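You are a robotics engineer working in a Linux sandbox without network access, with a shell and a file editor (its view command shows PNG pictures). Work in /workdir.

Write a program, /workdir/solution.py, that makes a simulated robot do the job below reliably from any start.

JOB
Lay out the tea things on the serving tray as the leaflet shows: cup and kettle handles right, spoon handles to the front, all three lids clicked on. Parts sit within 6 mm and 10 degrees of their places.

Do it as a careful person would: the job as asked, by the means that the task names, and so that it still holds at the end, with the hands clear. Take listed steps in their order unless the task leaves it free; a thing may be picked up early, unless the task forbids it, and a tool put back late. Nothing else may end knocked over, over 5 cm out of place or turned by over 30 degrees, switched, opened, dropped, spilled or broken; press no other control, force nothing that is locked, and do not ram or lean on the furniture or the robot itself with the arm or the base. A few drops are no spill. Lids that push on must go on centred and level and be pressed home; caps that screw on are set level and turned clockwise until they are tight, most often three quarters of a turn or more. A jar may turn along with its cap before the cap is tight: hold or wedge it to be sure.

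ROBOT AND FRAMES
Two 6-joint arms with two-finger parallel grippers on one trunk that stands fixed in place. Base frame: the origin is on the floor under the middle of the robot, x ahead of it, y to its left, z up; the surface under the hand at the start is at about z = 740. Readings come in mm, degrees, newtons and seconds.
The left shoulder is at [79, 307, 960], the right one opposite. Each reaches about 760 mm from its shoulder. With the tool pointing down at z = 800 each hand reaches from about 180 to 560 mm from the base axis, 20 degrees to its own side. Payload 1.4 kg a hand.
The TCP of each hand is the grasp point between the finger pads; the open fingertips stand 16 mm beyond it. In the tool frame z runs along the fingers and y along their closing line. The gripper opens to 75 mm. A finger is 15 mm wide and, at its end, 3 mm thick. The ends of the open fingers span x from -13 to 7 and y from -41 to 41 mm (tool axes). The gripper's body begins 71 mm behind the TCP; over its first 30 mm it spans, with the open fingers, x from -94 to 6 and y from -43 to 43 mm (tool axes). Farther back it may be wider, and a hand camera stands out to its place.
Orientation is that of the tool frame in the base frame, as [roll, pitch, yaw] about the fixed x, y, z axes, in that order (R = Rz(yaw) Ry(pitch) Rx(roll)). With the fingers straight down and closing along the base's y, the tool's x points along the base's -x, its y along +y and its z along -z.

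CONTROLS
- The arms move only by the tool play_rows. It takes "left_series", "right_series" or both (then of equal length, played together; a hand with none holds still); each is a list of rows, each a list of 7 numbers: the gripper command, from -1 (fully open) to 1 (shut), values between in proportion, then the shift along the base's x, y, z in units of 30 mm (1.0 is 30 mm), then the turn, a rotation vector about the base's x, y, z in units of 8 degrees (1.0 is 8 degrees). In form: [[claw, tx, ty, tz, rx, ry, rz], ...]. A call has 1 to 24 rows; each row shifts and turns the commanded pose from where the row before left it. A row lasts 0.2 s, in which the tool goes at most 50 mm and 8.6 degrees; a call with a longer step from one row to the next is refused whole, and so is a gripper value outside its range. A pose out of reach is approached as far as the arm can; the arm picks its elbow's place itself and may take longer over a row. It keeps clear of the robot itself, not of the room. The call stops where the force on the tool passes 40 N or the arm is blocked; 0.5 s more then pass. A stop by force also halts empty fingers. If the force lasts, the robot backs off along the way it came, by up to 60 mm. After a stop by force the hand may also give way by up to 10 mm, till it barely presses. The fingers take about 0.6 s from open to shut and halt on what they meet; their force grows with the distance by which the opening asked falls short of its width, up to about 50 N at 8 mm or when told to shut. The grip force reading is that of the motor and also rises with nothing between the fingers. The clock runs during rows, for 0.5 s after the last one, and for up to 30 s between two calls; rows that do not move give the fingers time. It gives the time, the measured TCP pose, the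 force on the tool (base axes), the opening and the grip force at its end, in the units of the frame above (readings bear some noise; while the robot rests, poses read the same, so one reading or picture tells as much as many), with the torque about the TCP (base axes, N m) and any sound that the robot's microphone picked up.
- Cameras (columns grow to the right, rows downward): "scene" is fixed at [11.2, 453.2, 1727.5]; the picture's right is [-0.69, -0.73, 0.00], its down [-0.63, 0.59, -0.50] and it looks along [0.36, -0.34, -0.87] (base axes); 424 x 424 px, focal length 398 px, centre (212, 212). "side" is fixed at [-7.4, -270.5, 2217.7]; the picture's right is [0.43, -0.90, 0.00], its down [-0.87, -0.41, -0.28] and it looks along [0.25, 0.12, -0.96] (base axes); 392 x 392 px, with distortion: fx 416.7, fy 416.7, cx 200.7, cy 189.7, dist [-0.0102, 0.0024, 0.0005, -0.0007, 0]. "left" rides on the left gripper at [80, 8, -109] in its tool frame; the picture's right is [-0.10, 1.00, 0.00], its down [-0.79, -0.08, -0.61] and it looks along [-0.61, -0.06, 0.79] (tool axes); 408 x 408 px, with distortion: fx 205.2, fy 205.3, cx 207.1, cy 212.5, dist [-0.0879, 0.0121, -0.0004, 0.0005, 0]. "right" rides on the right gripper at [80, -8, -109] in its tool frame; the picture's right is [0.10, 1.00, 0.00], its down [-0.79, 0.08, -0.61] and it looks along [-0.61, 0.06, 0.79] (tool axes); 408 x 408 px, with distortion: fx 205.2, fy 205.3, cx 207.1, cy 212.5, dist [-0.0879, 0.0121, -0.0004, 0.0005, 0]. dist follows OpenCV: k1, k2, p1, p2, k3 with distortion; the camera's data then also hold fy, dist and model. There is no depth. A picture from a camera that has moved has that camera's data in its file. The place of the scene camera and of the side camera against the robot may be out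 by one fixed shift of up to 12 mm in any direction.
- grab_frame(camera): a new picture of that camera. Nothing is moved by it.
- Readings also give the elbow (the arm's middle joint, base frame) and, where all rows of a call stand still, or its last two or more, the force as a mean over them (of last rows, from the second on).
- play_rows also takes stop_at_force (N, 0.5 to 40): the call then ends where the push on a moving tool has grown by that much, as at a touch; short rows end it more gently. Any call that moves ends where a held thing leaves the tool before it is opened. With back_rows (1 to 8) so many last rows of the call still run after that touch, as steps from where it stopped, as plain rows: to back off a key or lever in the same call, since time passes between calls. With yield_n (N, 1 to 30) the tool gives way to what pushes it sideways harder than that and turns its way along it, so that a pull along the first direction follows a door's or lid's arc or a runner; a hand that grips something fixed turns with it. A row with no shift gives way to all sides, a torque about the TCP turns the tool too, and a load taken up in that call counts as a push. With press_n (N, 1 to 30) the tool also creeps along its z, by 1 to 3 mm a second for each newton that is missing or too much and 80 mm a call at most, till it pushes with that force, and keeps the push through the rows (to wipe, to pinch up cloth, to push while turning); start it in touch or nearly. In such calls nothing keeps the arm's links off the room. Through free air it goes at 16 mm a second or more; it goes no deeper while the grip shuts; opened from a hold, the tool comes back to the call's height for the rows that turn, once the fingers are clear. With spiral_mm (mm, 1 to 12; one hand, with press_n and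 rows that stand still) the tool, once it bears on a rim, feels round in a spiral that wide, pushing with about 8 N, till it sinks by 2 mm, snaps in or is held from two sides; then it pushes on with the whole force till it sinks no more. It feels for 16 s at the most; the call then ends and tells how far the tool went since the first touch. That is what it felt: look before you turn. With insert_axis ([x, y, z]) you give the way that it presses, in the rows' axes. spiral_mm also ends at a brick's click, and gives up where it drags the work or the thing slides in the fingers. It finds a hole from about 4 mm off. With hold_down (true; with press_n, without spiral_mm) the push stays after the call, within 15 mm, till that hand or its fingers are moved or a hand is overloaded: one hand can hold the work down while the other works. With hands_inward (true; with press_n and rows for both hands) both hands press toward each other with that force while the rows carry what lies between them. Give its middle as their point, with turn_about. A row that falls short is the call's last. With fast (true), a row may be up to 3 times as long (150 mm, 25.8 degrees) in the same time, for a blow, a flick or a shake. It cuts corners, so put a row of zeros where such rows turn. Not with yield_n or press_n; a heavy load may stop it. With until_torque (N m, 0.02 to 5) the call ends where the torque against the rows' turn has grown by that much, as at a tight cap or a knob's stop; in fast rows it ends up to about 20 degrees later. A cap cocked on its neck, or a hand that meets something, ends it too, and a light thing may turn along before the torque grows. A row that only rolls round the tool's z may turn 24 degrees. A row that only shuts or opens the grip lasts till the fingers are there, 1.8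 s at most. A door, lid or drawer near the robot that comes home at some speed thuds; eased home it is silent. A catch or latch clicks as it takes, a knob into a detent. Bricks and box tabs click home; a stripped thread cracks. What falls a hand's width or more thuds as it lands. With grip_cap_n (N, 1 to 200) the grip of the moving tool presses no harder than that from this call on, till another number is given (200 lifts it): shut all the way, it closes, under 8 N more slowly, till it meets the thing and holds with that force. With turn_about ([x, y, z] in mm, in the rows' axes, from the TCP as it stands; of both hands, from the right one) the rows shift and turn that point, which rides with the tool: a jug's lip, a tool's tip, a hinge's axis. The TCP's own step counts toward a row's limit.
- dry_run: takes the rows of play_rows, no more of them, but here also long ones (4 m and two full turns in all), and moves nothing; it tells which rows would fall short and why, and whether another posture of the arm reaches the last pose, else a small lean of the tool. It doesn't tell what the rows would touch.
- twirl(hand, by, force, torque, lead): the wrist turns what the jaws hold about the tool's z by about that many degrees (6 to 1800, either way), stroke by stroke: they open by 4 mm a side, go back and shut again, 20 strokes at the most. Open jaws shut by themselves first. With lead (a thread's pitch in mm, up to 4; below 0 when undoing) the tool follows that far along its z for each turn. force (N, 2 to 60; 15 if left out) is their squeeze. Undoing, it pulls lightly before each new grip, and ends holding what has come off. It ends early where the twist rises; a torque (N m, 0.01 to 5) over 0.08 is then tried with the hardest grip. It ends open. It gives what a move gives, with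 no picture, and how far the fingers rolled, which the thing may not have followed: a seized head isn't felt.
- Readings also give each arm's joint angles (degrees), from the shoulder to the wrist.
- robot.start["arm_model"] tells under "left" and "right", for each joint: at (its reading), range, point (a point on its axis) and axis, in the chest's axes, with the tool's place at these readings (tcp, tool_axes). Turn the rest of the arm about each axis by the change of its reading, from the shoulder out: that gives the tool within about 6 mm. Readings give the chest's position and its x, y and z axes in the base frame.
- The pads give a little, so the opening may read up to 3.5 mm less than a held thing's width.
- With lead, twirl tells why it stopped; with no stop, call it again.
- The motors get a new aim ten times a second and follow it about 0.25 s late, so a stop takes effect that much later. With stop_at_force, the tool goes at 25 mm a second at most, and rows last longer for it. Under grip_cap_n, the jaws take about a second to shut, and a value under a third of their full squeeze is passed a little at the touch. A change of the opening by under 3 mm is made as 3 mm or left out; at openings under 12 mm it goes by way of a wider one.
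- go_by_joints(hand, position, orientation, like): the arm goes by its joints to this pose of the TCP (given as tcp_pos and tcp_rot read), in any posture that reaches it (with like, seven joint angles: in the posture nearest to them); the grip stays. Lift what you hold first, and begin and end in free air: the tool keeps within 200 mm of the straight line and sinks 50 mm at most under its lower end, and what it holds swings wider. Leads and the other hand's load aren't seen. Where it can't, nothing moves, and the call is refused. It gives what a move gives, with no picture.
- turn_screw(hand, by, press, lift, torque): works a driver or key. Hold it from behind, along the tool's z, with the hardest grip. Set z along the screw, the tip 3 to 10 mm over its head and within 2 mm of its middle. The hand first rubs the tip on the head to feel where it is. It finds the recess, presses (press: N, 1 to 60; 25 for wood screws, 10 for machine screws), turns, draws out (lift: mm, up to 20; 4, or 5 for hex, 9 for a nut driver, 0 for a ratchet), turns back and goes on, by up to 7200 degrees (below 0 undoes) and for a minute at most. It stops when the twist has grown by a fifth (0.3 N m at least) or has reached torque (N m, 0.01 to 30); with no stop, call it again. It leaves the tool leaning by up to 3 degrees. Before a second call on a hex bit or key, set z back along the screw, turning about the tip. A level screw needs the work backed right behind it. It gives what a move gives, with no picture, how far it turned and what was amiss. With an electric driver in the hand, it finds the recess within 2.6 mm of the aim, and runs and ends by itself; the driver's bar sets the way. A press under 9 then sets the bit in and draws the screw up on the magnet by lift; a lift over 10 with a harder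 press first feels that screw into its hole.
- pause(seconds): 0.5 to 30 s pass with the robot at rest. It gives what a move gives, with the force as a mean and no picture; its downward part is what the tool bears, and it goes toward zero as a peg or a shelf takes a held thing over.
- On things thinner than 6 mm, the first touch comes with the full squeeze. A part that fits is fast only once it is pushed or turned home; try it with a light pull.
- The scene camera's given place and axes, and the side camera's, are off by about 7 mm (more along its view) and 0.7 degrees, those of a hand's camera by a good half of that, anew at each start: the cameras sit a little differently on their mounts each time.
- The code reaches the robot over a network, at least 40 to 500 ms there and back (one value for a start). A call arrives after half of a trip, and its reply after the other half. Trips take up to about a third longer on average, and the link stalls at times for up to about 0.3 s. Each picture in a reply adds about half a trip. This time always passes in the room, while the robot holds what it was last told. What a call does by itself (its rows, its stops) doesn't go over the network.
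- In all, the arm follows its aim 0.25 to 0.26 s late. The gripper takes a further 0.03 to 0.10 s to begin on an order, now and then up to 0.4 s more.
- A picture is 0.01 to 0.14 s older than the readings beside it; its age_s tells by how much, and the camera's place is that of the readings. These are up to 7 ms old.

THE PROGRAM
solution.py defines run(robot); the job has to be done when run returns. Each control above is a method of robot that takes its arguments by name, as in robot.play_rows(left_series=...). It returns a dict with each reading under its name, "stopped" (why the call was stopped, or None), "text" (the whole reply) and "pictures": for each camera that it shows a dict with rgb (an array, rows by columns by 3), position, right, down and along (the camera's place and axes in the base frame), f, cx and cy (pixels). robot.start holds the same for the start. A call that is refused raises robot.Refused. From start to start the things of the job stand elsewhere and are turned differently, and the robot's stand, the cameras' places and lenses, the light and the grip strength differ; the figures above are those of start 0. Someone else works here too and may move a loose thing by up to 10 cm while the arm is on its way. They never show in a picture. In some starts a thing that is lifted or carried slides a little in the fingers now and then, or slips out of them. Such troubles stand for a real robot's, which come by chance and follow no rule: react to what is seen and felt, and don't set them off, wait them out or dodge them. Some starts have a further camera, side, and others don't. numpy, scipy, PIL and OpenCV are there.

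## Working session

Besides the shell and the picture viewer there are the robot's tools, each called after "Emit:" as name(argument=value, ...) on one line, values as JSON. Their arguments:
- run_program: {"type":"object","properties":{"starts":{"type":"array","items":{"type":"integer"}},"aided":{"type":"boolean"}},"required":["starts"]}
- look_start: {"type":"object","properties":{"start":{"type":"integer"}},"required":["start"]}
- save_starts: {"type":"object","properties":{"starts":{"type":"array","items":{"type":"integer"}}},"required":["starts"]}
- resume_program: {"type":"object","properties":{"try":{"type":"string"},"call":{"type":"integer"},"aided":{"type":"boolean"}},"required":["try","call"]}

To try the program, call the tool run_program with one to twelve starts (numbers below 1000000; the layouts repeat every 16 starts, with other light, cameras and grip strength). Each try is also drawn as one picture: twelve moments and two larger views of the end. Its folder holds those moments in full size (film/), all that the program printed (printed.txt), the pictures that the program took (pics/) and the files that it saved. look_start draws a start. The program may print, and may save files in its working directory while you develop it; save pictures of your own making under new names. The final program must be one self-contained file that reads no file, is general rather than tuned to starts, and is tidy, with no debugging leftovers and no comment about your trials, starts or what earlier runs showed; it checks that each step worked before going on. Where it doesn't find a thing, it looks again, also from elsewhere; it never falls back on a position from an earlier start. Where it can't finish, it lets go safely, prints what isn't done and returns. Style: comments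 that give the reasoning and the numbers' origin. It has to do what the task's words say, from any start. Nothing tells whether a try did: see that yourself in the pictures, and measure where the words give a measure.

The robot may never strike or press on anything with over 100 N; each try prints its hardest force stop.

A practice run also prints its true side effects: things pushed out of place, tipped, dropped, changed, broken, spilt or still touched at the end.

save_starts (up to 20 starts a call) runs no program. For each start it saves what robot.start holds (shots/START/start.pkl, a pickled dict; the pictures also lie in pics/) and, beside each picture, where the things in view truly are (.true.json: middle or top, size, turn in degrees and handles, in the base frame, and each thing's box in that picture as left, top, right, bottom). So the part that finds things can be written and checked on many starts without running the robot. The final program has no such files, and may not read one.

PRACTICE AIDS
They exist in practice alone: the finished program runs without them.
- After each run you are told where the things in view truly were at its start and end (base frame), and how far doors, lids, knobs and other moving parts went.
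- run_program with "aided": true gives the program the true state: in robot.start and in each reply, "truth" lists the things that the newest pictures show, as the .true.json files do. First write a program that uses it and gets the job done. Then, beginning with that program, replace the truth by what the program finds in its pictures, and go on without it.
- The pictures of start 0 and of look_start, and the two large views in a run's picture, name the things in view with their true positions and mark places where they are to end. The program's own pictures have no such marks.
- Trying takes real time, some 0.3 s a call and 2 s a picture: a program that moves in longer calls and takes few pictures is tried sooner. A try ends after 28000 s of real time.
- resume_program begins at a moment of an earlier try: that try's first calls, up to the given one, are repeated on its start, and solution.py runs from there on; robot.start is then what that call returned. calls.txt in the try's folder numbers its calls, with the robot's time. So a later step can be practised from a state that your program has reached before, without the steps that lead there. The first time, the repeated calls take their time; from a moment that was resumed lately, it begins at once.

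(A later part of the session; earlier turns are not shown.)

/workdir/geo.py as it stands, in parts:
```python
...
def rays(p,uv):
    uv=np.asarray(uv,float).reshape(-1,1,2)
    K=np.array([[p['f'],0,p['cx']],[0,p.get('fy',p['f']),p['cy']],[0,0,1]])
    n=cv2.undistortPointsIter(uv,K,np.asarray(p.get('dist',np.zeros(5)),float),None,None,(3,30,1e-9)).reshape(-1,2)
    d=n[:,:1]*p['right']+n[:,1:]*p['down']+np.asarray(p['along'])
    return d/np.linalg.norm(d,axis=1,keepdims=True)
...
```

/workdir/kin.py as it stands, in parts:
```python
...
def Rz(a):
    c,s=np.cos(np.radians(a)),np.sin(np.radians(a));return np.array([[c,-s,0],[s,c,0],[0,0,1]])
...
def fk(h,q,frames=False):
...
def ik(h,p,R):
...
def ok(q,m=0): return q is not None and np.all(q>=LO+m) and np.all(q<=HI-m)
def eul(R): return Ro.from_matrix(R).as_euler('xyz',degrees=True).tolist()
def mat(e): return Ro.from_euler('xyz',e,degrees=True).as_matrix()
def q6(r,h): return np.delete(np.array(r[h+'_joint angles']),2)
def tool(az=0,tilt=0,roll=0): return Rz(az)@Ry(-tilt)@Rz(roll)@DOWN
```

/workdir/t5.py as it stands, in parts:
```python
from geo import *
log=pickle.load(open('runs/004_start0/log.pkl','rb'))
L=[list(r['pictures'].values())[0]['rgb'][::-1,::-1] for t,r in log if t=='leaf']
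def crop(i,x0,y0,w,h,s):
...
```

View /workdir/v/a.png

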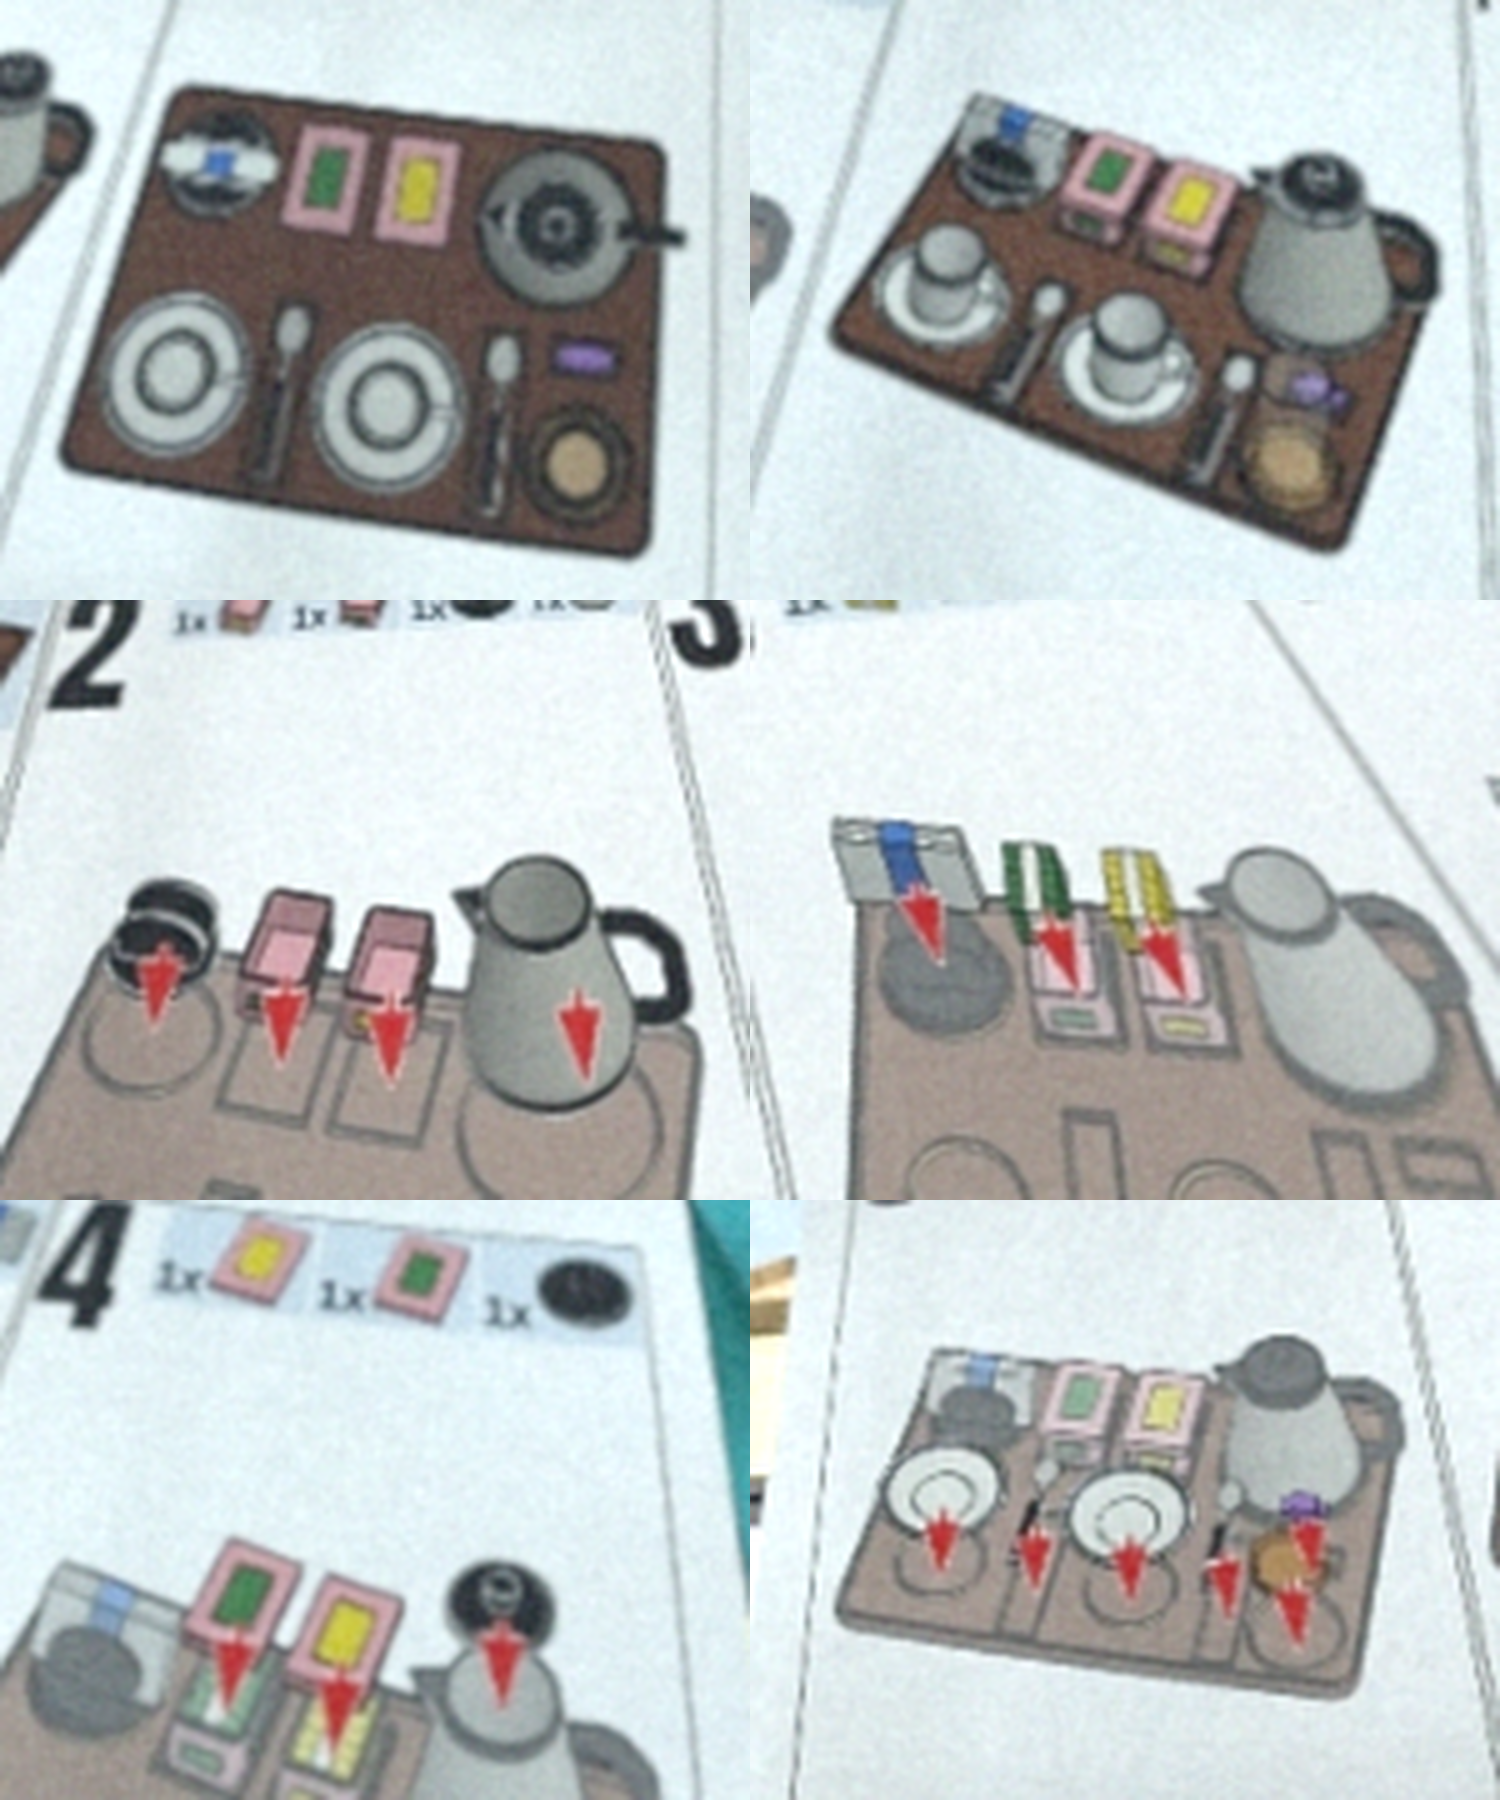

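```bash
cd /workdir; cat > t6.py <<'E'
from geo import *
from kin import *
log=pickle.load(open('runs/004_start0/log.pkl','rb'))
C=[list(r['pictures'].values())[0] for t,r in log if t=='cal']
def gold(rgb):
    a=rgb.astype(np.float32)
    g=np.log(a[...,0]+a[...,1]+20); 
    g=cv2.GaussianBlur(g,(0,0),0.8)
    th=g-cv2.morphologyEx(g,cv2.MORPH_OPEN,np.ones((11,11),np.uint8))
    b=cv2.GaussianBlur(a,(0,0),1.0)
    y=np.clip(((b[...,0]+b[...,1])/2-b[...,2])/(b.sum(-1)/3+10)*4,0,1)
    return th*y
ims=[np.hstack([p['rgb'],np.repeat(np.clip(gold(p['rgb'])*500,0,255).astype(np.uint8)[...,None],3,2)]) for p in C[::7][:6]]
cv2.imwrite('v/a.png',np.vstack([np.hstack(ims[i:i+2]) for i in range(0,6,2)])[...,::-1])
E
python3 t6.py
```

```text
(no output)
```

View /workdir/v/a.png

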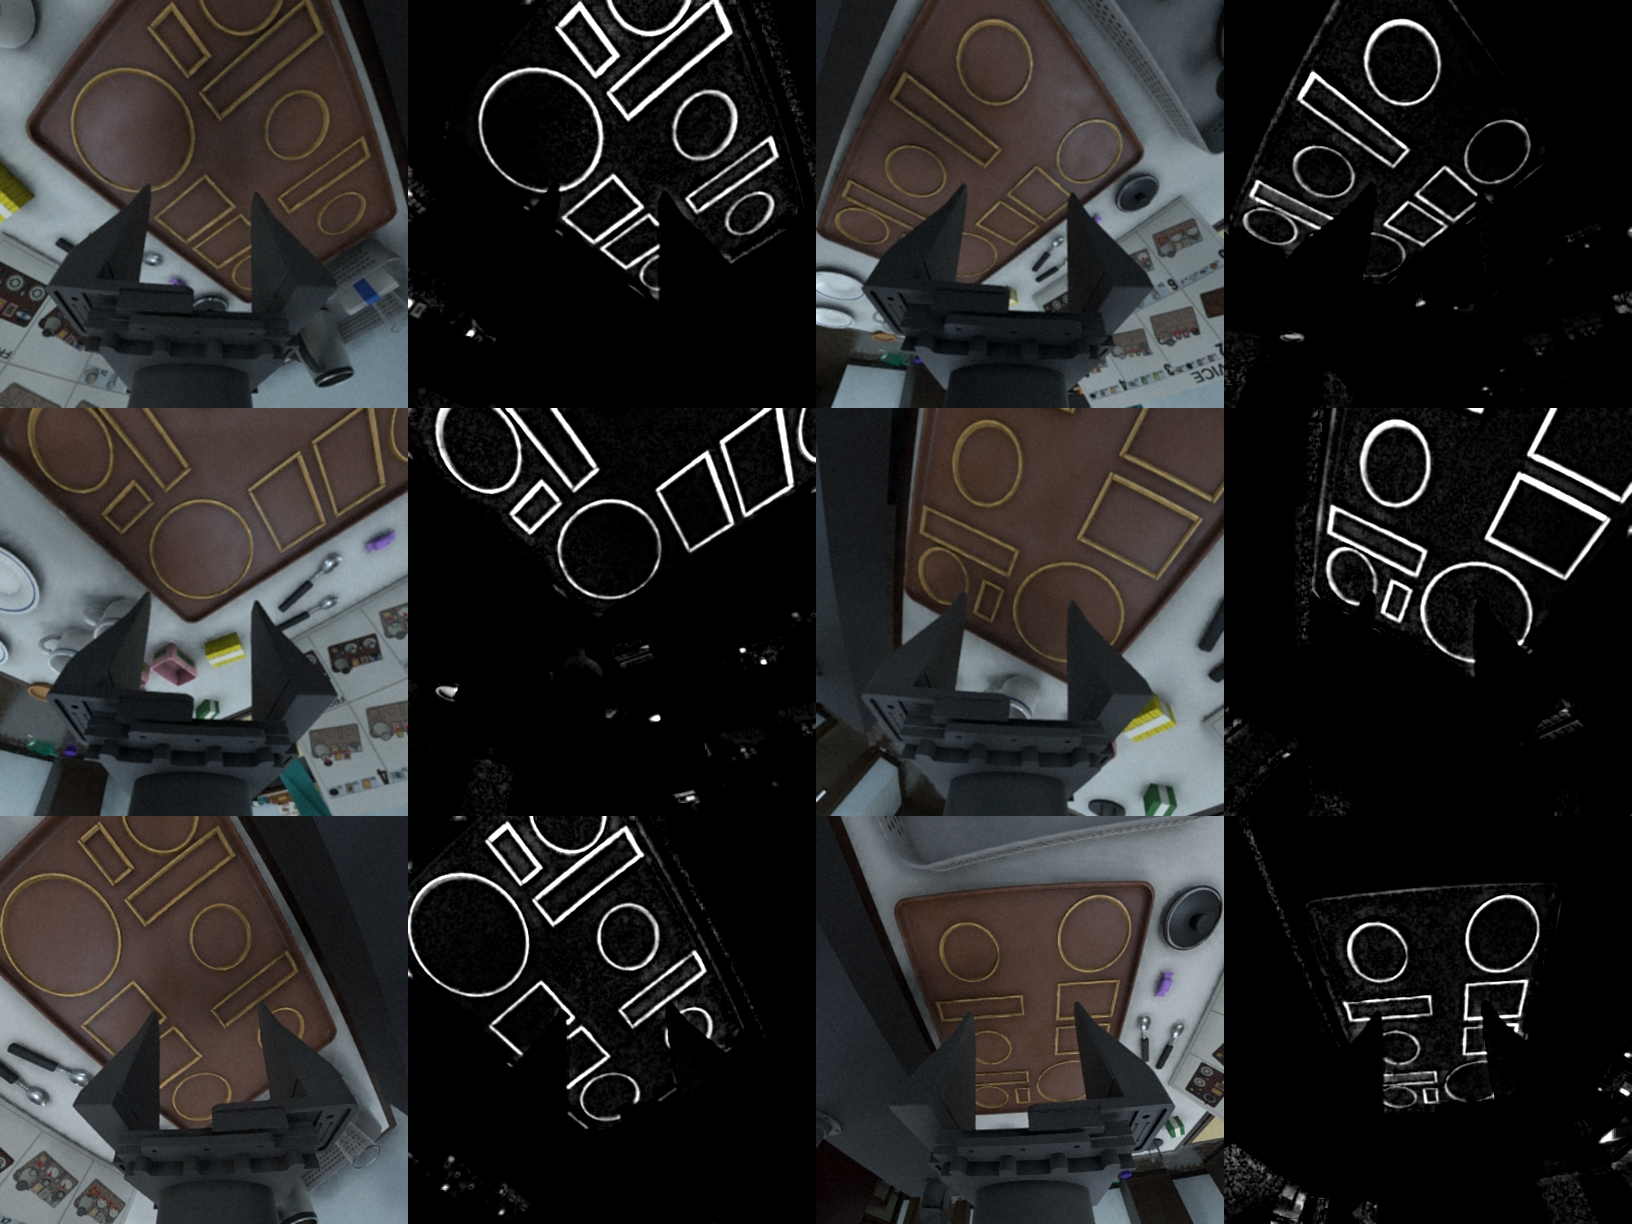

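```bash
cd /workdir; cat > t7.py <<'E'
from geo import *
from kin import *
from scipy.optimize import least_squares
np.set_printoptions(precision=2,suppress=True,linewidth=200)
log=pickle.load(open('runs/004_start0/log.pkl','rb'))
C=[];prev=None
for i,(t,r) in enumerate(log):
    if t=='cal':
        h=list(r['pictures'])[0]; C.append(dict(h=h,p=r['pictures'][h],r=log[i-1][1],pr=[x for tt,x in log[:i-1] if tt=='go'][-1]))
def gold(rgb):
    a=rgb.astype(np.float32)
    g=cv2.GaussianBlur(np.log(a[...,0]+a[...,1]+20),(0,0),0.8)
    th=g-cv2.morphologyEx(g,cv2.MORPH_OPEN,np.ones((11,11),np.uint8))
    b=cv2.GaussianBlur(a,(0,0),1.0)
    y=np.clip(((b[...,0]+b[...,1])/2-b[...,2])/(b.sum(-1)/3+10)*4,0,1)
    return th*y
def ridge(G):
    s=cv2.GaussianBlur(G,(0,0),1.3)
    gy,gx=np.gradient(s);gxy,gxx=np.gradient(gx);gyy,_=np.gradient(gy)
    l=(gxx+gyy)/2-np.sqrt(((gxx-gyy)/2)**2+gxy**2)
    a=0.5*np.arctan2(2*gxy,gxx-gyy)+np.pi/2
    nx,ny=np.cos(a),np.sin(a);t=-(gx*nx+gy*ny)/np.minimum(l,-1e-9)
    m=(s>0.1)&(l<-0.008)&(abs(t*nx)<.55)&(abs(t*ny)<.55); m[:3]=0;m[-3:]=0;m[:,:3]=0;m[:,-3:]=0
    y,x=np.nonzero(m);return np.c_[x+(t*nx)[m]+.5,y+(t*ny)[m]+.5]
circ=np.array([[-161,85,48],[129,76,66],[-146,-79,38],[19,-79,38],[161,-95,41.]])
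rect=np.array([[-69,87,31,46],[14,87,31,46],[-65,-78,15,65],[104,-78,15,65],[165,-25,25,14.]])
def dist(P,circ,rect):
    d1=np.linalg.norm(P[:,None]-circ[:,:2],axis=2)-circ[:,2]
    d2=(abs(P[:,None]-rect[:,:2])-rect[:,2:]).max(2)
    D=np.c_[d1,d2];return D[np.arange(len(P)),abs(D).argmin(1)]
Rt=Rz(-92);ct=np.array([318,43,745.])
def totray(c,x):
    d=c['d']@Ro.from_rotvec(x[3:],degrees=True).as_matrix().T;o=c['p']['position']+x[:3]
    t=(ct[2]-o[2])/d[:,2]
    return ((o+d*t[:,None]-ct)@Rt)[:,:2],t
for c in C:
    uv=ridge(gold(c['p']['rgb']));d=rays(c['p'],uv);c['d']=d[d[:,2]<-.4]
    P,t=totray(c,np.zeros(6));c['d']=c['d'][(abs(P)<[260,200]).all(1)][::2]
    P,t=totray(c,np.zeros(6))
    best=min(((np.minimum(abs(dist(P[::6]@Rz(a)[:2,:2].T+[dx,dy],circ,rect)),8).mean(),a,dx,dy) for a in (-4,0,4) for dx in range(-36,37,6) for dy in range(-36,37,6)))
    Q=P@Rz(best[1])[:2,:2].T+best[2:]
    x=least_squares(lambda x:np.r_[(totray(c,x)[0]-Q).ravel()*.05,x[:3]/10,x[3:]/3],np.zeros(6)).x
    for s in (5,2): x=least_squares(lambda x:dist(totray(c,x)[0],circ,rect),x,loss='cauchy',f_scale=s).x
    c['x']=x
def res(c,x,ci,re):
    P,t=totray(c,x);return dist(P,ci,re)*205/t
for it in range(6):
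    f=lambda s:np.concatenate([res(c,c['x'],s[:15].reshape(5,3),s[15:].reshape(5,4))[::2] for c in C])
    s=least_squares(f,np.r_[circ.ravel(),rect.ravel()],loss='cauchy',f_scale=.7,max_nfev=8).x
    circ,rect=s[:15].reshape(5,3),s[15:].reshape(5,4)
    for c in C: c['x']=least_squares(lambda x:res(c,x,circ,rect),c['x'],loss='cauchy',f_scale=.5).x
print(circ,'\n',rect)
for c in C: print(c['h'][0],len(c['d']),round(np.median(abs(res(c,c['x'],circ,rect))),2),c['x'],q6(c['r'],c['h']))
pickle.dump(C,open('cal0.pkl','wb'))
E
time python3 t7.py
```

```text
[[-161.32   85.23   46.99]
 [ 131.56   73.73   65.64]
 [-148.23  -79.77   37.93]
 [  19.47  -77.76   38.06]
 [ 164.85  -97.97   38.68]] 
 [[-66.58  86.83  30.65  44.95]
 [ 12.48  87.69  30.7   44.92]
 [-64.69 -79.07  16.    65.12]
 [102.37 -76.98  15.97  65.09]
 [164.48 -24.79  25.63  13.56]]
r 1315 0.2 [-6.71  4.26 -5.4   0.62 -1.3   1.54] [40.  49.5 61.  77.4 84.5 -2.9]
r 1140 0.19 [-12.     2.62  -4.37   0.99  -0.6    0.88] [ 65.2  46.7  62.   73.   87.9 -54.3]
r 1000 0.2 [-4.57  0.07 -2.62  0.55 -0.9   1.27] [ 55.4  49.3  56.   66.5  92.5 -46. ]
r 1185 0.18 [-8.01 -1.75 -3.4   0.57 -0.82  0.94] [ 69.2  21.8 104.5  39.2  99.  -61. ]
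r 1024 0.21 [-4.64  0.82 -5.03  0.84 -1.93  1.2 ] [ 43.9  38.1  69.5  80.8  81.6 -16.5]
r 1268 0.17 [-6.83  6.83 -2.84  0.72 -1.49  1.46] [40.4 48.4 58.4 82.  79.9 90.6]
r 1099 0.29 [-10.09   7.3   -6.44   0.44  -0.72   1.43] [ 54.7  46.6  70.5  67.5  84.5 102.2]
r 950 0.22 [-9.12  8.35 -3.71  0.61 -0.9   1.2 ] [ 57.8  45.5  59.1  69.3  94.  111.1]
r 919 0.16 [-9.4   3.14 -3.42  0.4  -0.91  1.08] [ 54.9  26.6  77.9  69.5  95.2 -12.1]
r 1080 0.18 [-8.25  3.6  -5.68  0.47 -1.14  1.78] [53.7 48.5 52.3 79.9 90.4 13.3]
r 1043 0.13 [-4.69  3.01 -1.63  0.59 -0.98  1.28] [34.4 31.9 82.6 65.8 93.4 82.5]
r 1016 0.18 [-9.35  6.42 -3.99  0.16 -0.74  0.92] [52.7 49.4 56.8 65.7 91.9 23.9]
r 1102 0.19 [-5.74  2.66 -3.36  0.79 -1.53  1.35] [ 36.3  27.  102.5  60.9  75.   85. ]
r 1133 0.16 [-9.12 -1.49 -3.33  0.87 -0.8   0.47] [ 65.6  22.3  87.2  57.9  97.6 -60.3]
r 876 0.14 [-5.16  2.02 -2.13  0.46 -1.32  1.38] [28.6 23.1 95.4 57.7 90.5 72.1]
r 1045 0.17 [-8.77  7.   -2.96  0.85 -1.5   1.31] [46.1 32.1 75.2 77.  86.1 82.4]
r 1070 0.16 [-7.21  4.23 -2.86  0.44 -0.75  0.37] [39.6 37.2 78.  61.5 89.3 38.2]
r 883 0.15 [-5.65  4.56  0.06  0.69 -1.25  1.6 ] [ 32.6  23.6  90.6  63.8  90.3 102.4]
r 1016 0.18 [-6.51  1.47 -3.37  0.62 -1.6   0.41] [41.1 36.7 63.8 82.9 77.5 -7.8]
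r 971 0.31 [-6.33  1.67 -1.5   0.7  -1.24  0.58] [ 39.9  41.2  65.8  78.1  87.  -65.4]
r 1029 0.17 [-6.17  4.65 -4.89  0.85 -1.45  1.66] [45.  39.6 70.5 79.  82.  75.9]
r 1013 0.19 [-0.18  1.51 -2.38  0.86 -1.52  0.95] [ 28.6  39.7  82.8  75.   77.3 103. ]
l 941 0.19 [-7.98  0.66  1.17  2.71 -1.05  0.87] [34.5 22.2 92.7 72.7 76.9 -6. ]
l 989 0.19 [-7.93  2.57  4.4   2.66 -1.48  1.88] [ 45.1  31.2  84.4  74.1  82.3 -45.8]
l 936 0.26 [-4.81 -4.38 -7.47  2.03 -1.05  1.15] [50.1 55.5 46.  74.1 97.7 75.7]
l 975 0.21 [-5.27 -5.85 -4.35  3.62 -0.81  1.47] [41.  43.9 77.2 68.2 69.3 45.7]
l 1059 0.22 [-11.63   1.28  -0.96   1.23  -1.18   2.4 ] [ 54.1  27.2  98.2  50.  108.2 -12.1]
l 1058 0.24 [-7.02  1.47  3.9   2.34 -2.13  1.62] [ 51.8  38.   75.   67.7  87.4 -32.8]
l 1225 0.16 [-0.82 -5.92 -6.58  2.94 -0.26  0.78] [30.1 31.  91.3 69.6 72.3 84.4]
l 1046 0.21 [-6.9  -8.9  -5.02  1.72 -1.04  1.7 ] [50.7 40.3 52.9 79.4 92.9 81.2]
l 868 0.2 [-8.08  1.44  3.23  3.04 -1.08  1.8 ] [ 35.7  24.1  93.4  70.3  86.7 -25.3]
l 852 0.14 [-8.98  3.96  5.29  1.09 -1.42  2.05] [ 58.4  25.   71.8  72.9  92.9 -53.3]
l 1056 0.26 [-5.49  5.92  4.84  2.84 -0.83  1.88] [ 38.5  29.7  94.5  56.8  91.3 -56.9]
l 847 0.17 [-1.47 -4.09 -6.26  2.55 -0.41  0.19] [21.7 26.  95.  74.5 86.6 87. ]
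l 964 0.24 [-8.25  7.91  3.01  2.01 -0.43  2.93] [ 36.5  12.8 102.2  54.8  89.9 -66.9]
l 769 0.3 [-7.14  4.67  3.9   2.46 -0.79  1.26] [ 33.2   6.4 114.1  57.6  90.  -57.7]
l 934 0.21 [-6.4   2.76  4.07  2.44 -1.62  1.37] [ 41.9  40.1  59.4  81.5  86.3 -37.9]
l 694 0.12 [-2.56 -1.92 -2.91  2.53  0.35  0.81] [14.5 30.2 73.2 82.4 84.6 52.8]
l 876 0.22 [-9.71  5.92  3.89  2.27 -0.97  2.4 ] [ 45.    9.  105.2  62.6  90.5 -46.4]
l 721 0.12 [-2.89 -2.59 -2.74  2.52 -0.18  1.12] [16.4 33.5 75.  78.9 86.5 45.9]
l 1122 0.23 [-8.9  -1.08  2.84  3.07 -0.97  1.7 ] [ 42.3  52.8  49.9  80.1  79.1 -22.9]
l 1057 0.17 [-8.17 -0.49  0.79  2.69 -1.11  0.56] [47.1 42.4 62.6 79.1 79.5  0.1]
l 778 0.17 [-7.66 -1.28 -0.68  2.38  0.48  1.8 ] [ 26.3  21.2 106.   47.1  93.9  20.4]
l 851 0.13 [-1.84 -4.19 -4.48  2.19 -0.8   0.96] [31.4 25.4 79.8 72.1 90.7 78.2]
real	0m33.843s
user	0m42.976s
sys	0m0.332s
```

```bash
cd /workdir; cat > t8.py <<'E'
from geo import *
from kin import *
from scipy.optimize import least_squares
np.set_printoptions(precision=2,suppress=True,linewidth=200)
C=pickle.load(open('cal0.pkl','rb'))
rv=lambda v:Ro.from_rotvec(v,degrees=True).as_matrix()
def grav(h,q):
    p,R,P,A=fk(h,q,True)
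    cs=[(1,1.24,(P[1]+P[2])/2),(2,.85,(P[2]+P[3])/2),(3,.46,(P[3]+P[4])/2),(4,.35,P[4]),(5,.6,p-R@[35,0,90])]
    return np.array([sum(A[i]@np.cross((c-P[i])/1000,[0,0,-9.81*m]) for k,m,c in cs if k>=i) for i in range(6)])
for c in C:
    h=c['h'];p=c['p'];Rr=mat(c['r'][h+'_tcp_rot']);pr=np.array(c['r'][h+'_tcp_pos'])
    c['Rc']=np.c_[p['right'],p['down'],p['along']]
    c['q']=q6(c['r'],h);c['g']=grav(h,c['q']);c['s']=np.sign(c['q']-q6(c['pr'],h))
    p0,R0=fk(h,c['q'])
    c['mp']=R0.T@(p['position']-p0);c['mR']=R0.T@c['Rc']
    c['tp']=p['position']+c['x'][:3];c['tR']=rv(c['x'][3:])@c['Rc']
for h in ['right','left']:
    D=[c for c in C if c['h']==h];print(np.mean([c['mp'] for c in D],0),np.std([c['mp'] for c in D],0))
    mp=np.mean([c['mp'] for c in D],0)
    for c in D:c['mp']=mp
feats={'off':lambda c:np.ones(6),'grav':lambda c:c['g'],'dir':lambda c:c['s'],'gs':lambda c:np.tanh(c['g']/.05),'lin':lambda c:(c['q']-[40,35,80,70,90,0])/100}
ct=np.array([318,43,745.])
def resid(x,F,ret=False):
    out=[];n=6+6*len(F)
    for c in C:
        y=x[5:5+n] if c['h']=='right' else x[5+n:]
        dq=sum(y[6+6*i:12+6*i]*feats[f](c) for i,f in enumerate(F))
        p,R=fk(c['h'],c['q']+dq)
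        cp=p+R@(c['mp']+y[:3]);cR=R@rv(y[3:6])@c['mR']
        tp=ct+x[:3]+Rz(x[3])@(c['tp']-ct)*(1+x[4]/100);tR=Rz(x[3])@c['tR']
        out.append(np.r_[tp-cp,Ro.from_matrix(tR@cR.T).as_rotvec(degrees=True)*4])
    if ret: return np.array(out)
    return np.r_[np.ravel(out),x[5:]*.1]
for F in (['off'],['off','grav'],['off','grav','dir'],['off','grav','gs'],['off','grav','lin'],['off','grav','dir','gs','lin']):
    x=least_squares(resid,np.zeros(5+12+12*len(F)),args=(F,)).x
    r=resid(x,F,True);print(F,r[:22].std(0)/[1,1,1,4,4,4],r[22:].std(0)/[1,1,1,4,4,4]);print(x[:5]);print(np.hstack(x[5:].reshape(2,-1,6)))
print(np.array([c['g'] for c in C[:6]]))
E
time python3 t8.py
```

```text
[  80.18   -7.6  -109.74] [0.88 2.64 0.91]
[  80.09    8.37 -109.99] [0.95 2.25 0.76]
['off'] [1.43 0.99 1.2  0.23 0.29 0.39] [1.   0.85 0.77 0.26 0.35 0.51]
[ 2.42  1.64 10.98  0.29 -1.59]
[[ 1.22  0.71 -3.92  0.    0.04 -1.15  2.39 -0.89 -2.95 -0.07  0.16  0.14]
 [ 0.85  0.16 -0.48 -0.9   0.38  0.55  0.1   0.07 -0.71  1.34  2.42  2.13]]
['off', 'grav'] [1.38 0.93 0.99 0.17 0.22 0.38] [1.   0.84 0.8  0.25 0.27 0.52]
[ 1.61  1.15 10.19  0.15 -1.71]
[[ 0.86  0.74 -0.87  0.11  0.08 -1.05  2.4  -0.88 -1.35 -0.13  0.29  0.13]
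 [ 0.9  -1.04 -2.16 -0.66  0.33  0.66  0.24 -0.22 -0.06  1.48  2.32  2.14]
 [-0.    0.09  0.41  1.12  1.02 -3.14  0.    0.03 -0.16  1.04  2.45  2.89]]
['off', 'grav', 'dir'] [1.43 1.02 0.64 0.17 0.16 0.27] [1.36 0.93 0.85 0.18 0.2  0.32]
[ 1.24  1.44 10.36  0.18 -1.49]
[[ 1.17  0.72 -1.35  0.09  0.11 -1.01  2.8  -0.87 -0.48 -0.13  0.25  0.14]
 [ 0.95 -1.29 -1.57 -0.6   0.37  0.7   0.21 -0.6  -0.81  1.87  2.33  2.15]
 [ 0.    0.13  0.24  0.86  0.27 -2.15  0.    0.07 -0.06  0.91  1.49  3.71]
 [ 0.04 -0.14 -0.05 -0.13 -0.09 -0.2   0.05 -0.04  0.07 -0.12 -0.11 -0.31]]
['off', 'grav', 'gs'] [1.38 0.93 0.99 0.16 0.22 0.38] [1.   0.84 0.81 0.26 0.27 0.52]
[ 1.54  1.19 10.37  0.17 -1.71]
[[ 0.86  0.73 -1.04  0.11  0.08 -1.05  2.39 -0.9  -1.21 -0.1   0.31  0.14]
 [ 0.91 -0.52 -1.07 -0.66  0.33  0.65  0.23 -0.15 -0.11  1.52  2.34  2.17]
 [-0.    0.09  0.4   1.29  0.95  0.66 -0.    0.03 -0.13  0.35  2.71 -0.  ]
 [ 0.   -0.52 -1.07 -0.03  0.01 -0.27 -0.   -0.15 -0.11  0.12 -0.03  0.21]]
['off', 'grav', 'lin'] [1.34 0.94 0.96 0.16 0.19 0.34] [1.05 0.82 0.8  0.2  0.22 0.42]
[ 0.16  0.88 11.96  0.12 -2.02]
[[ 0.85  0.78  0.12  0.12  0.18 -0.98  2.24 -0.93 -0.67 -0.16  0.24  0.09]
 [ 0.98 -2.36 -1.66 -0.44  0.34  0.82  0.4   3.1  -1.98  1.66  2.3   2.26]
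 [ 0.    0.21  0.28  0.19  3.32 -1.56 -0.   -0.38  0.26 -0.04  1.52  5.66]
 [ 0.33 -1.65 -0.87 -2.74  1.94 -0.31 -0.11  3.96 -0.83 -2.89 -0.76 -0.56]]
['off', 'grav', 'dir', 'gs', 'lin'] [1.39 1.   0.6  0.16 0.15 0.26] [1.28 0.88 0.84 0.15 0.17 0.29]
[ 0.19  1.65  9.88  0.17 -1.35]
[[ 1.67  0.7  -0.59  0.13  0.28 -0.96  3.12 -0.86  0.4  -0.15  0.18  0.13]
 [ 1.   -0.88 -0.69 -0.57  0.37  0.79  0.27  0.57 -0.83  1.93  2.32  2.2 ]
 [-0.    0.16  0.2   0.23  6.16  0.51  0.   -0.15  0.15  0.72  1.5   0.04]
 [ 0.01 -0.15 -0.05 -0.1  -0.1  -0.17  0.03 -0.03  0.06 -0.06 -0.11 -0.25]
 [ 0.   -0.88 -0.69  0.05 -0.15 -0.1  -0.    0.57 -0.83 -0.07 -0.13  0.37]
 [ 0.69 -0.21 -0.13 -1.34  4.33 -0.16  0.58  2.35 -0.19 -1.7  -0.83 -0.41]]
[[ 0.    9.95  4.28 -0.23  0.04 -0.01]
 [ 0.    9.88  4.45 -0.07 -0.03 -0.  ]
 [ 0.   10.34  4.69  0.15 -0.06  0.01]
 [ 0.    7.26  4.49  0.3  -0.11  0.02]
 [ 0.    8.89  4.29 -0.24  0.05 -0.01]
 [ 0.    9.92  4.34 -0.2   0.13  0.01]]
real	0m15.414s
user	0m20.437s
sys	0m0.104s
```

```bash
cd /workdir; python3 - <<'E'
s=open('t8.py').read()
s=s.replace("""    c['tp']=""","""    sg=1 if h=='left' else -1
    c['mp']=np.array([80.2,8*sg-0*0.1,-109.7]);al=np.array([-0.6093,-0.0597*sg,0.7907]);ri=np.array([-0.0975*sg,0.9952,0]);M=np.c_[ri,np.cross(al,ri),al];U,_,V=np.linalg.svd(M);c['mR']=U@V
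    U,_,V=np.linalg.svd(c['Rc']);c['Rc']=U@V
    R0=c['Rc']@c['mR'].T;q=ik(h,p['position']-R0@c['mp'],R0);c['late']=q-c['q'];c['q']=q
    c['tp']=""")
s=s.replace("print(np.array([c['g'] for c in C[:6]]))","print(np.array([np.r_[c['late'],c['s'],c['p']['age_s']] for c in C[:8]]))")
s=s.replace(",['off','grav','gs'],['off','grav','lin']","")
s=s.replace("return np.r_[np.ravel(out),x[5:]*.1]","return np.r_[np.ravel(out),x[5:]*.1,x[2]*Z]").replace("for F in (","Z=0\nfor F in (")
open('t8.py','w').write(s)
E
time python3 t8.py
```

```text
[  80.2   -8.  -109.7] [0. 0. 0.]
[  80.2    8.  -109.7] [0. 0. 0.]
['off'] [1.62 1.22 1.35 0.23 0.29 0.38] [0.92 1.21 0.8  0.26 0.35 0.51]
[ 4.41  0.97  9.66  0.17 -1.89]
[[ 0.28  0.85 -4.74  0.02  0.04 -1.26  1.32 -0.74 -3.74 -0.09  0.17 -0.09]
 [ 0.69  0.    0.45 -1.7   0.35  0.62  0.19  0.25 -0.34  0.78  2.4   1.88]]
['off', 'grav'] [1.54 1.25 1.16 0.16 0.21 0.38] [0.95 1.18 0.8  0.26 0.27 0.51]
[ 3.73  0.39  8.86  0.01 -2.01]
[[-0.04  0.88 -1.69  0.13  0.09 -1.17  1.36 -0.73 -2.44 -0.15  0.3  -0.1 ]
 [ 0.71 -1.26 -0.38 -1.45  0.3   0.73  0.33  0.14 -0.34  0.86  2.3   1.86]
 [ 0.    0.1   0.21  1.36  1.22 -4.24  0.    0.01 -0.02  0.94  2.52  1.58]]
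['off', 'grav', 'dir'] [1.33 1.11 0.82 0.18 0.14 0.24] [0.91 0.9  0.75 0.17 0.19 0.29]
[ 3.36  0.68  8.86  0.05 -1.65]
[[ 0.5   0.85 -1.96  0.1   0.12 -1.13  1.97 -0.72 -1.35 -0.16  0.25 -0.07]
 [ 0.74 -1.54 -0.24 -1.26  0.35  0.78  0.28 -0.22 -0.97  1.37  2.31  1.89]
 [-0.    0.14  0.11  1.03  0.38 -2.46 -0.    0.05  0.03  0.83  1.32  2.89]
 [ 0.08 -0.12 -0.01 -0.15 -0.12 -0.35  0.05 -0.02  0.08 -0.16 -0.14 -0.44]]
['off', 'grav', 'dir', 'gs', 'lin'] [1.31 1.16 0.82 0.17 0.13 0.24] [0.95 0.83 0.7  0.14 0.16 0.25]
[ 2.71  1.67  7.13  0.15 -1.25]
[[ 1.14  0.8  -1.48  0.14  0.27 -1.1   2.58 -0.69 -0.2  -0.16  0.16 -0.06]
 [ 0.84 -0.47 -0.43 -1.27  0.34  0.79  0.2   1.02 -0.99  1.37  2.31  1.91]
 [ 0.    0.08  0.24  0.93  4.27  0.44  0.   -0.23  0.3   0.44  1.61  0.11]
 [ 0.06 -0.13 -0.01 -0.14 -0.12 -0.39  0.03 -0.01  0.07 -0.11 -0.15 -0.43]
 [ 0.   -0.47 -0.43 -0.01 -0.03 -0.17  0.    1.02 -0.99 -0.01 -0.22  0.27]
 [ 0.52  1.19  0.5  -0.23  3.17  0.05  0.99  3.29  0.11 -1.12 -1.13 -0.29]]
[[-0.19  0.09 -0.44  0.32  0.    0.28  1.    1.   -1.    1.   -1.    1.    0.03]
 [-0.34  0.16 -0.17  0.03  0.34 -0.94  1.   -1.    1.   -1.    1.   -1.    0.04]
 [ 0.02  0.27 -0.23 -0.07  0.21  0.61 -1.    1.   -1.   -1.    1.    1.    0.04]
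 [ 0.12  0.1  -0.07 -0.47  0.26 -0.12  1.   -1.    1.   -1.    1.   -1.    0.02]
 [ 0.15  0.17 -0.32  0.99 -0.36  1.01 -1.    1.   -1.    1.   -1.    1.    0.03]
 [-0.    0.    0.04 -0.07  0.05  1.38 -1.    1.   -1.    1.   -1.    1.    0.02]
 [-0.13 -0.41  0.03 -0.72  0.44  0.35  1.   -1.    1.   -1.    1.    1.    0.02]
 [ 0.07  0.18 -0.29  0.54  0.47  0.37  1.   -1.   -1.    1.    1.    1.    0.02]]
real	0m9.185s
user	0m12.314s
sys	0m0.048s
```

```bash
cd /workdir; cat > ex2.py <<'E'
import pickle, time
def run(robot):
    log=[('start',robot.start)]
    def rec(tag,r,**k):
        r=dict(r);r.update(k);log.append((tag,r)); return r
    cmd={}
    def go(h,p,R):
        try:
            r=rec('go',robot.go_by_joints(hand=h,position=list(map(float,p)),orientation=eul(R)),h=h,qc=ik(h,np.array(p),R)); cmd[h]=(np.array(p,float),R)
            return r
        except robot.Refused as e: print('refused',e)
    def rows(h,p,R,n=1,still=0,g=-1,tag='rows',**k):
        d=np.r_[(p-cmd[h][0])/30,Ro.from_matrix(R@cmd[h][1].T).as_rotvec(degrees=True)/8]
        n=max(n,int(np.ceil(np.linalg.norm(d[:3])/1.5)),int(np.ceil(np.linalg.norm(d[3:]))))
        r=robot.play_rows(**{h+'_series':[[g]+list(map(float,d/n))]*n+[[g,0,0,0,0,0,0]]*still},**k)
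        cmd[h]=(np.array(p,float),R)
        return rec(tag,r,h=h,qc=ik(h,p,R))
    def pause(h,s,tag='pause'): return rec(tag,robot.pause(seconds=s),h=h,qc=ik(h,*cmd[h]))
    T={t['name']:t for t in robot.start['truth']};tc=np.array(T['serving tray']['centre'])
    go('left',[330,400,1020],tool(0,15))
    h='right'
    go(h,[400,-150,950],tool());pause(h,.5);pause(h,.5);pause(h,2)
    q0=ik(h,*cmd[h])
    q=q0.copy()
    for st in [1]*4+[-1]*8+[1]*4:
        q=q+st*np.array([.6,.6,-.6,1.5,1.5,2]);rows(h,*fk(h,q),tag='step');pause(h,.5,'step2')
    pause(h,3,'step2')
    rng=np.random.default_rng(int(tc[0]))
    for h in ['right','left']:
        k=0
        while k<26:
            wide=k>=16
            p=rng.uniform([260,-200,800],[560,300,1000]);R=tool(rng.uniform(-90,90),rng.uniform(-25,50 if wide else 25),rng.uniform(-180,180))
            c=p+R@[80,0,-109]; look=R@np.array([-.35,0,.94]); g=c+look*(745-c[2])/look[2]
            if not ok(ik(h,p,R),4) or c[0]<240 or c[2]<900 or p[2]<860 or look[2]>-.6 or abs(g[0]-tc[0])>100 or abs(g[1]-tc[1])>150 or abs(p[1]-tc[1])>200 or (p-200*R[:,2])[0]<230: continue
            if go(h,p,R): pause(h,1,'pre');rec('cal',robot.grab_frame(camera=h))
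            k+=1
        go(h,[330,400 if h=='left' else -350,1020],tool(0,15))
    h='right'
    go(h,[tc[0]+0,tc[1]-60,850],tool(30));p,R=cmd[h]
    for g in (1,0.5,0,-.5,-1,1):
        rows(h,p,R,g=g,still=3,tag='grip');rec('gpic',robot.grab_frame(camera=h))
    for z in [800,780,770,765,760,755,750,745,740,735,730,725,735,745,755,765,800]:
        r=rows(h,np.r_[p[:2],z],R,g=1,n=2,still=3,tag='press')
        if r['stopped']: print(r['text']);break
    r=rows(h,np.r_[p[:2],720],R,g=1,n=20,tag='touch',stop_at_force=6);print(r['text'])
    r=rows(h,cmd[h][0],R,g=1,n=5,tag='touch');
    r=rows(h,cmd[h][0],R,g=1,n=15,tag='touch',press_n=20);print(r['text'])
    r=rows(h,cmd[h][0],R,g=1,n=5,tag='touch');
    r=rows(h,cmd[h][0]+[0,0,80],R,g=1,n=5,tag='touch');
    pickle.dump(log,open('log.pkl','wb'))
E
cat kin.py ex2.py > solution.py
```

```text
(no output)
```

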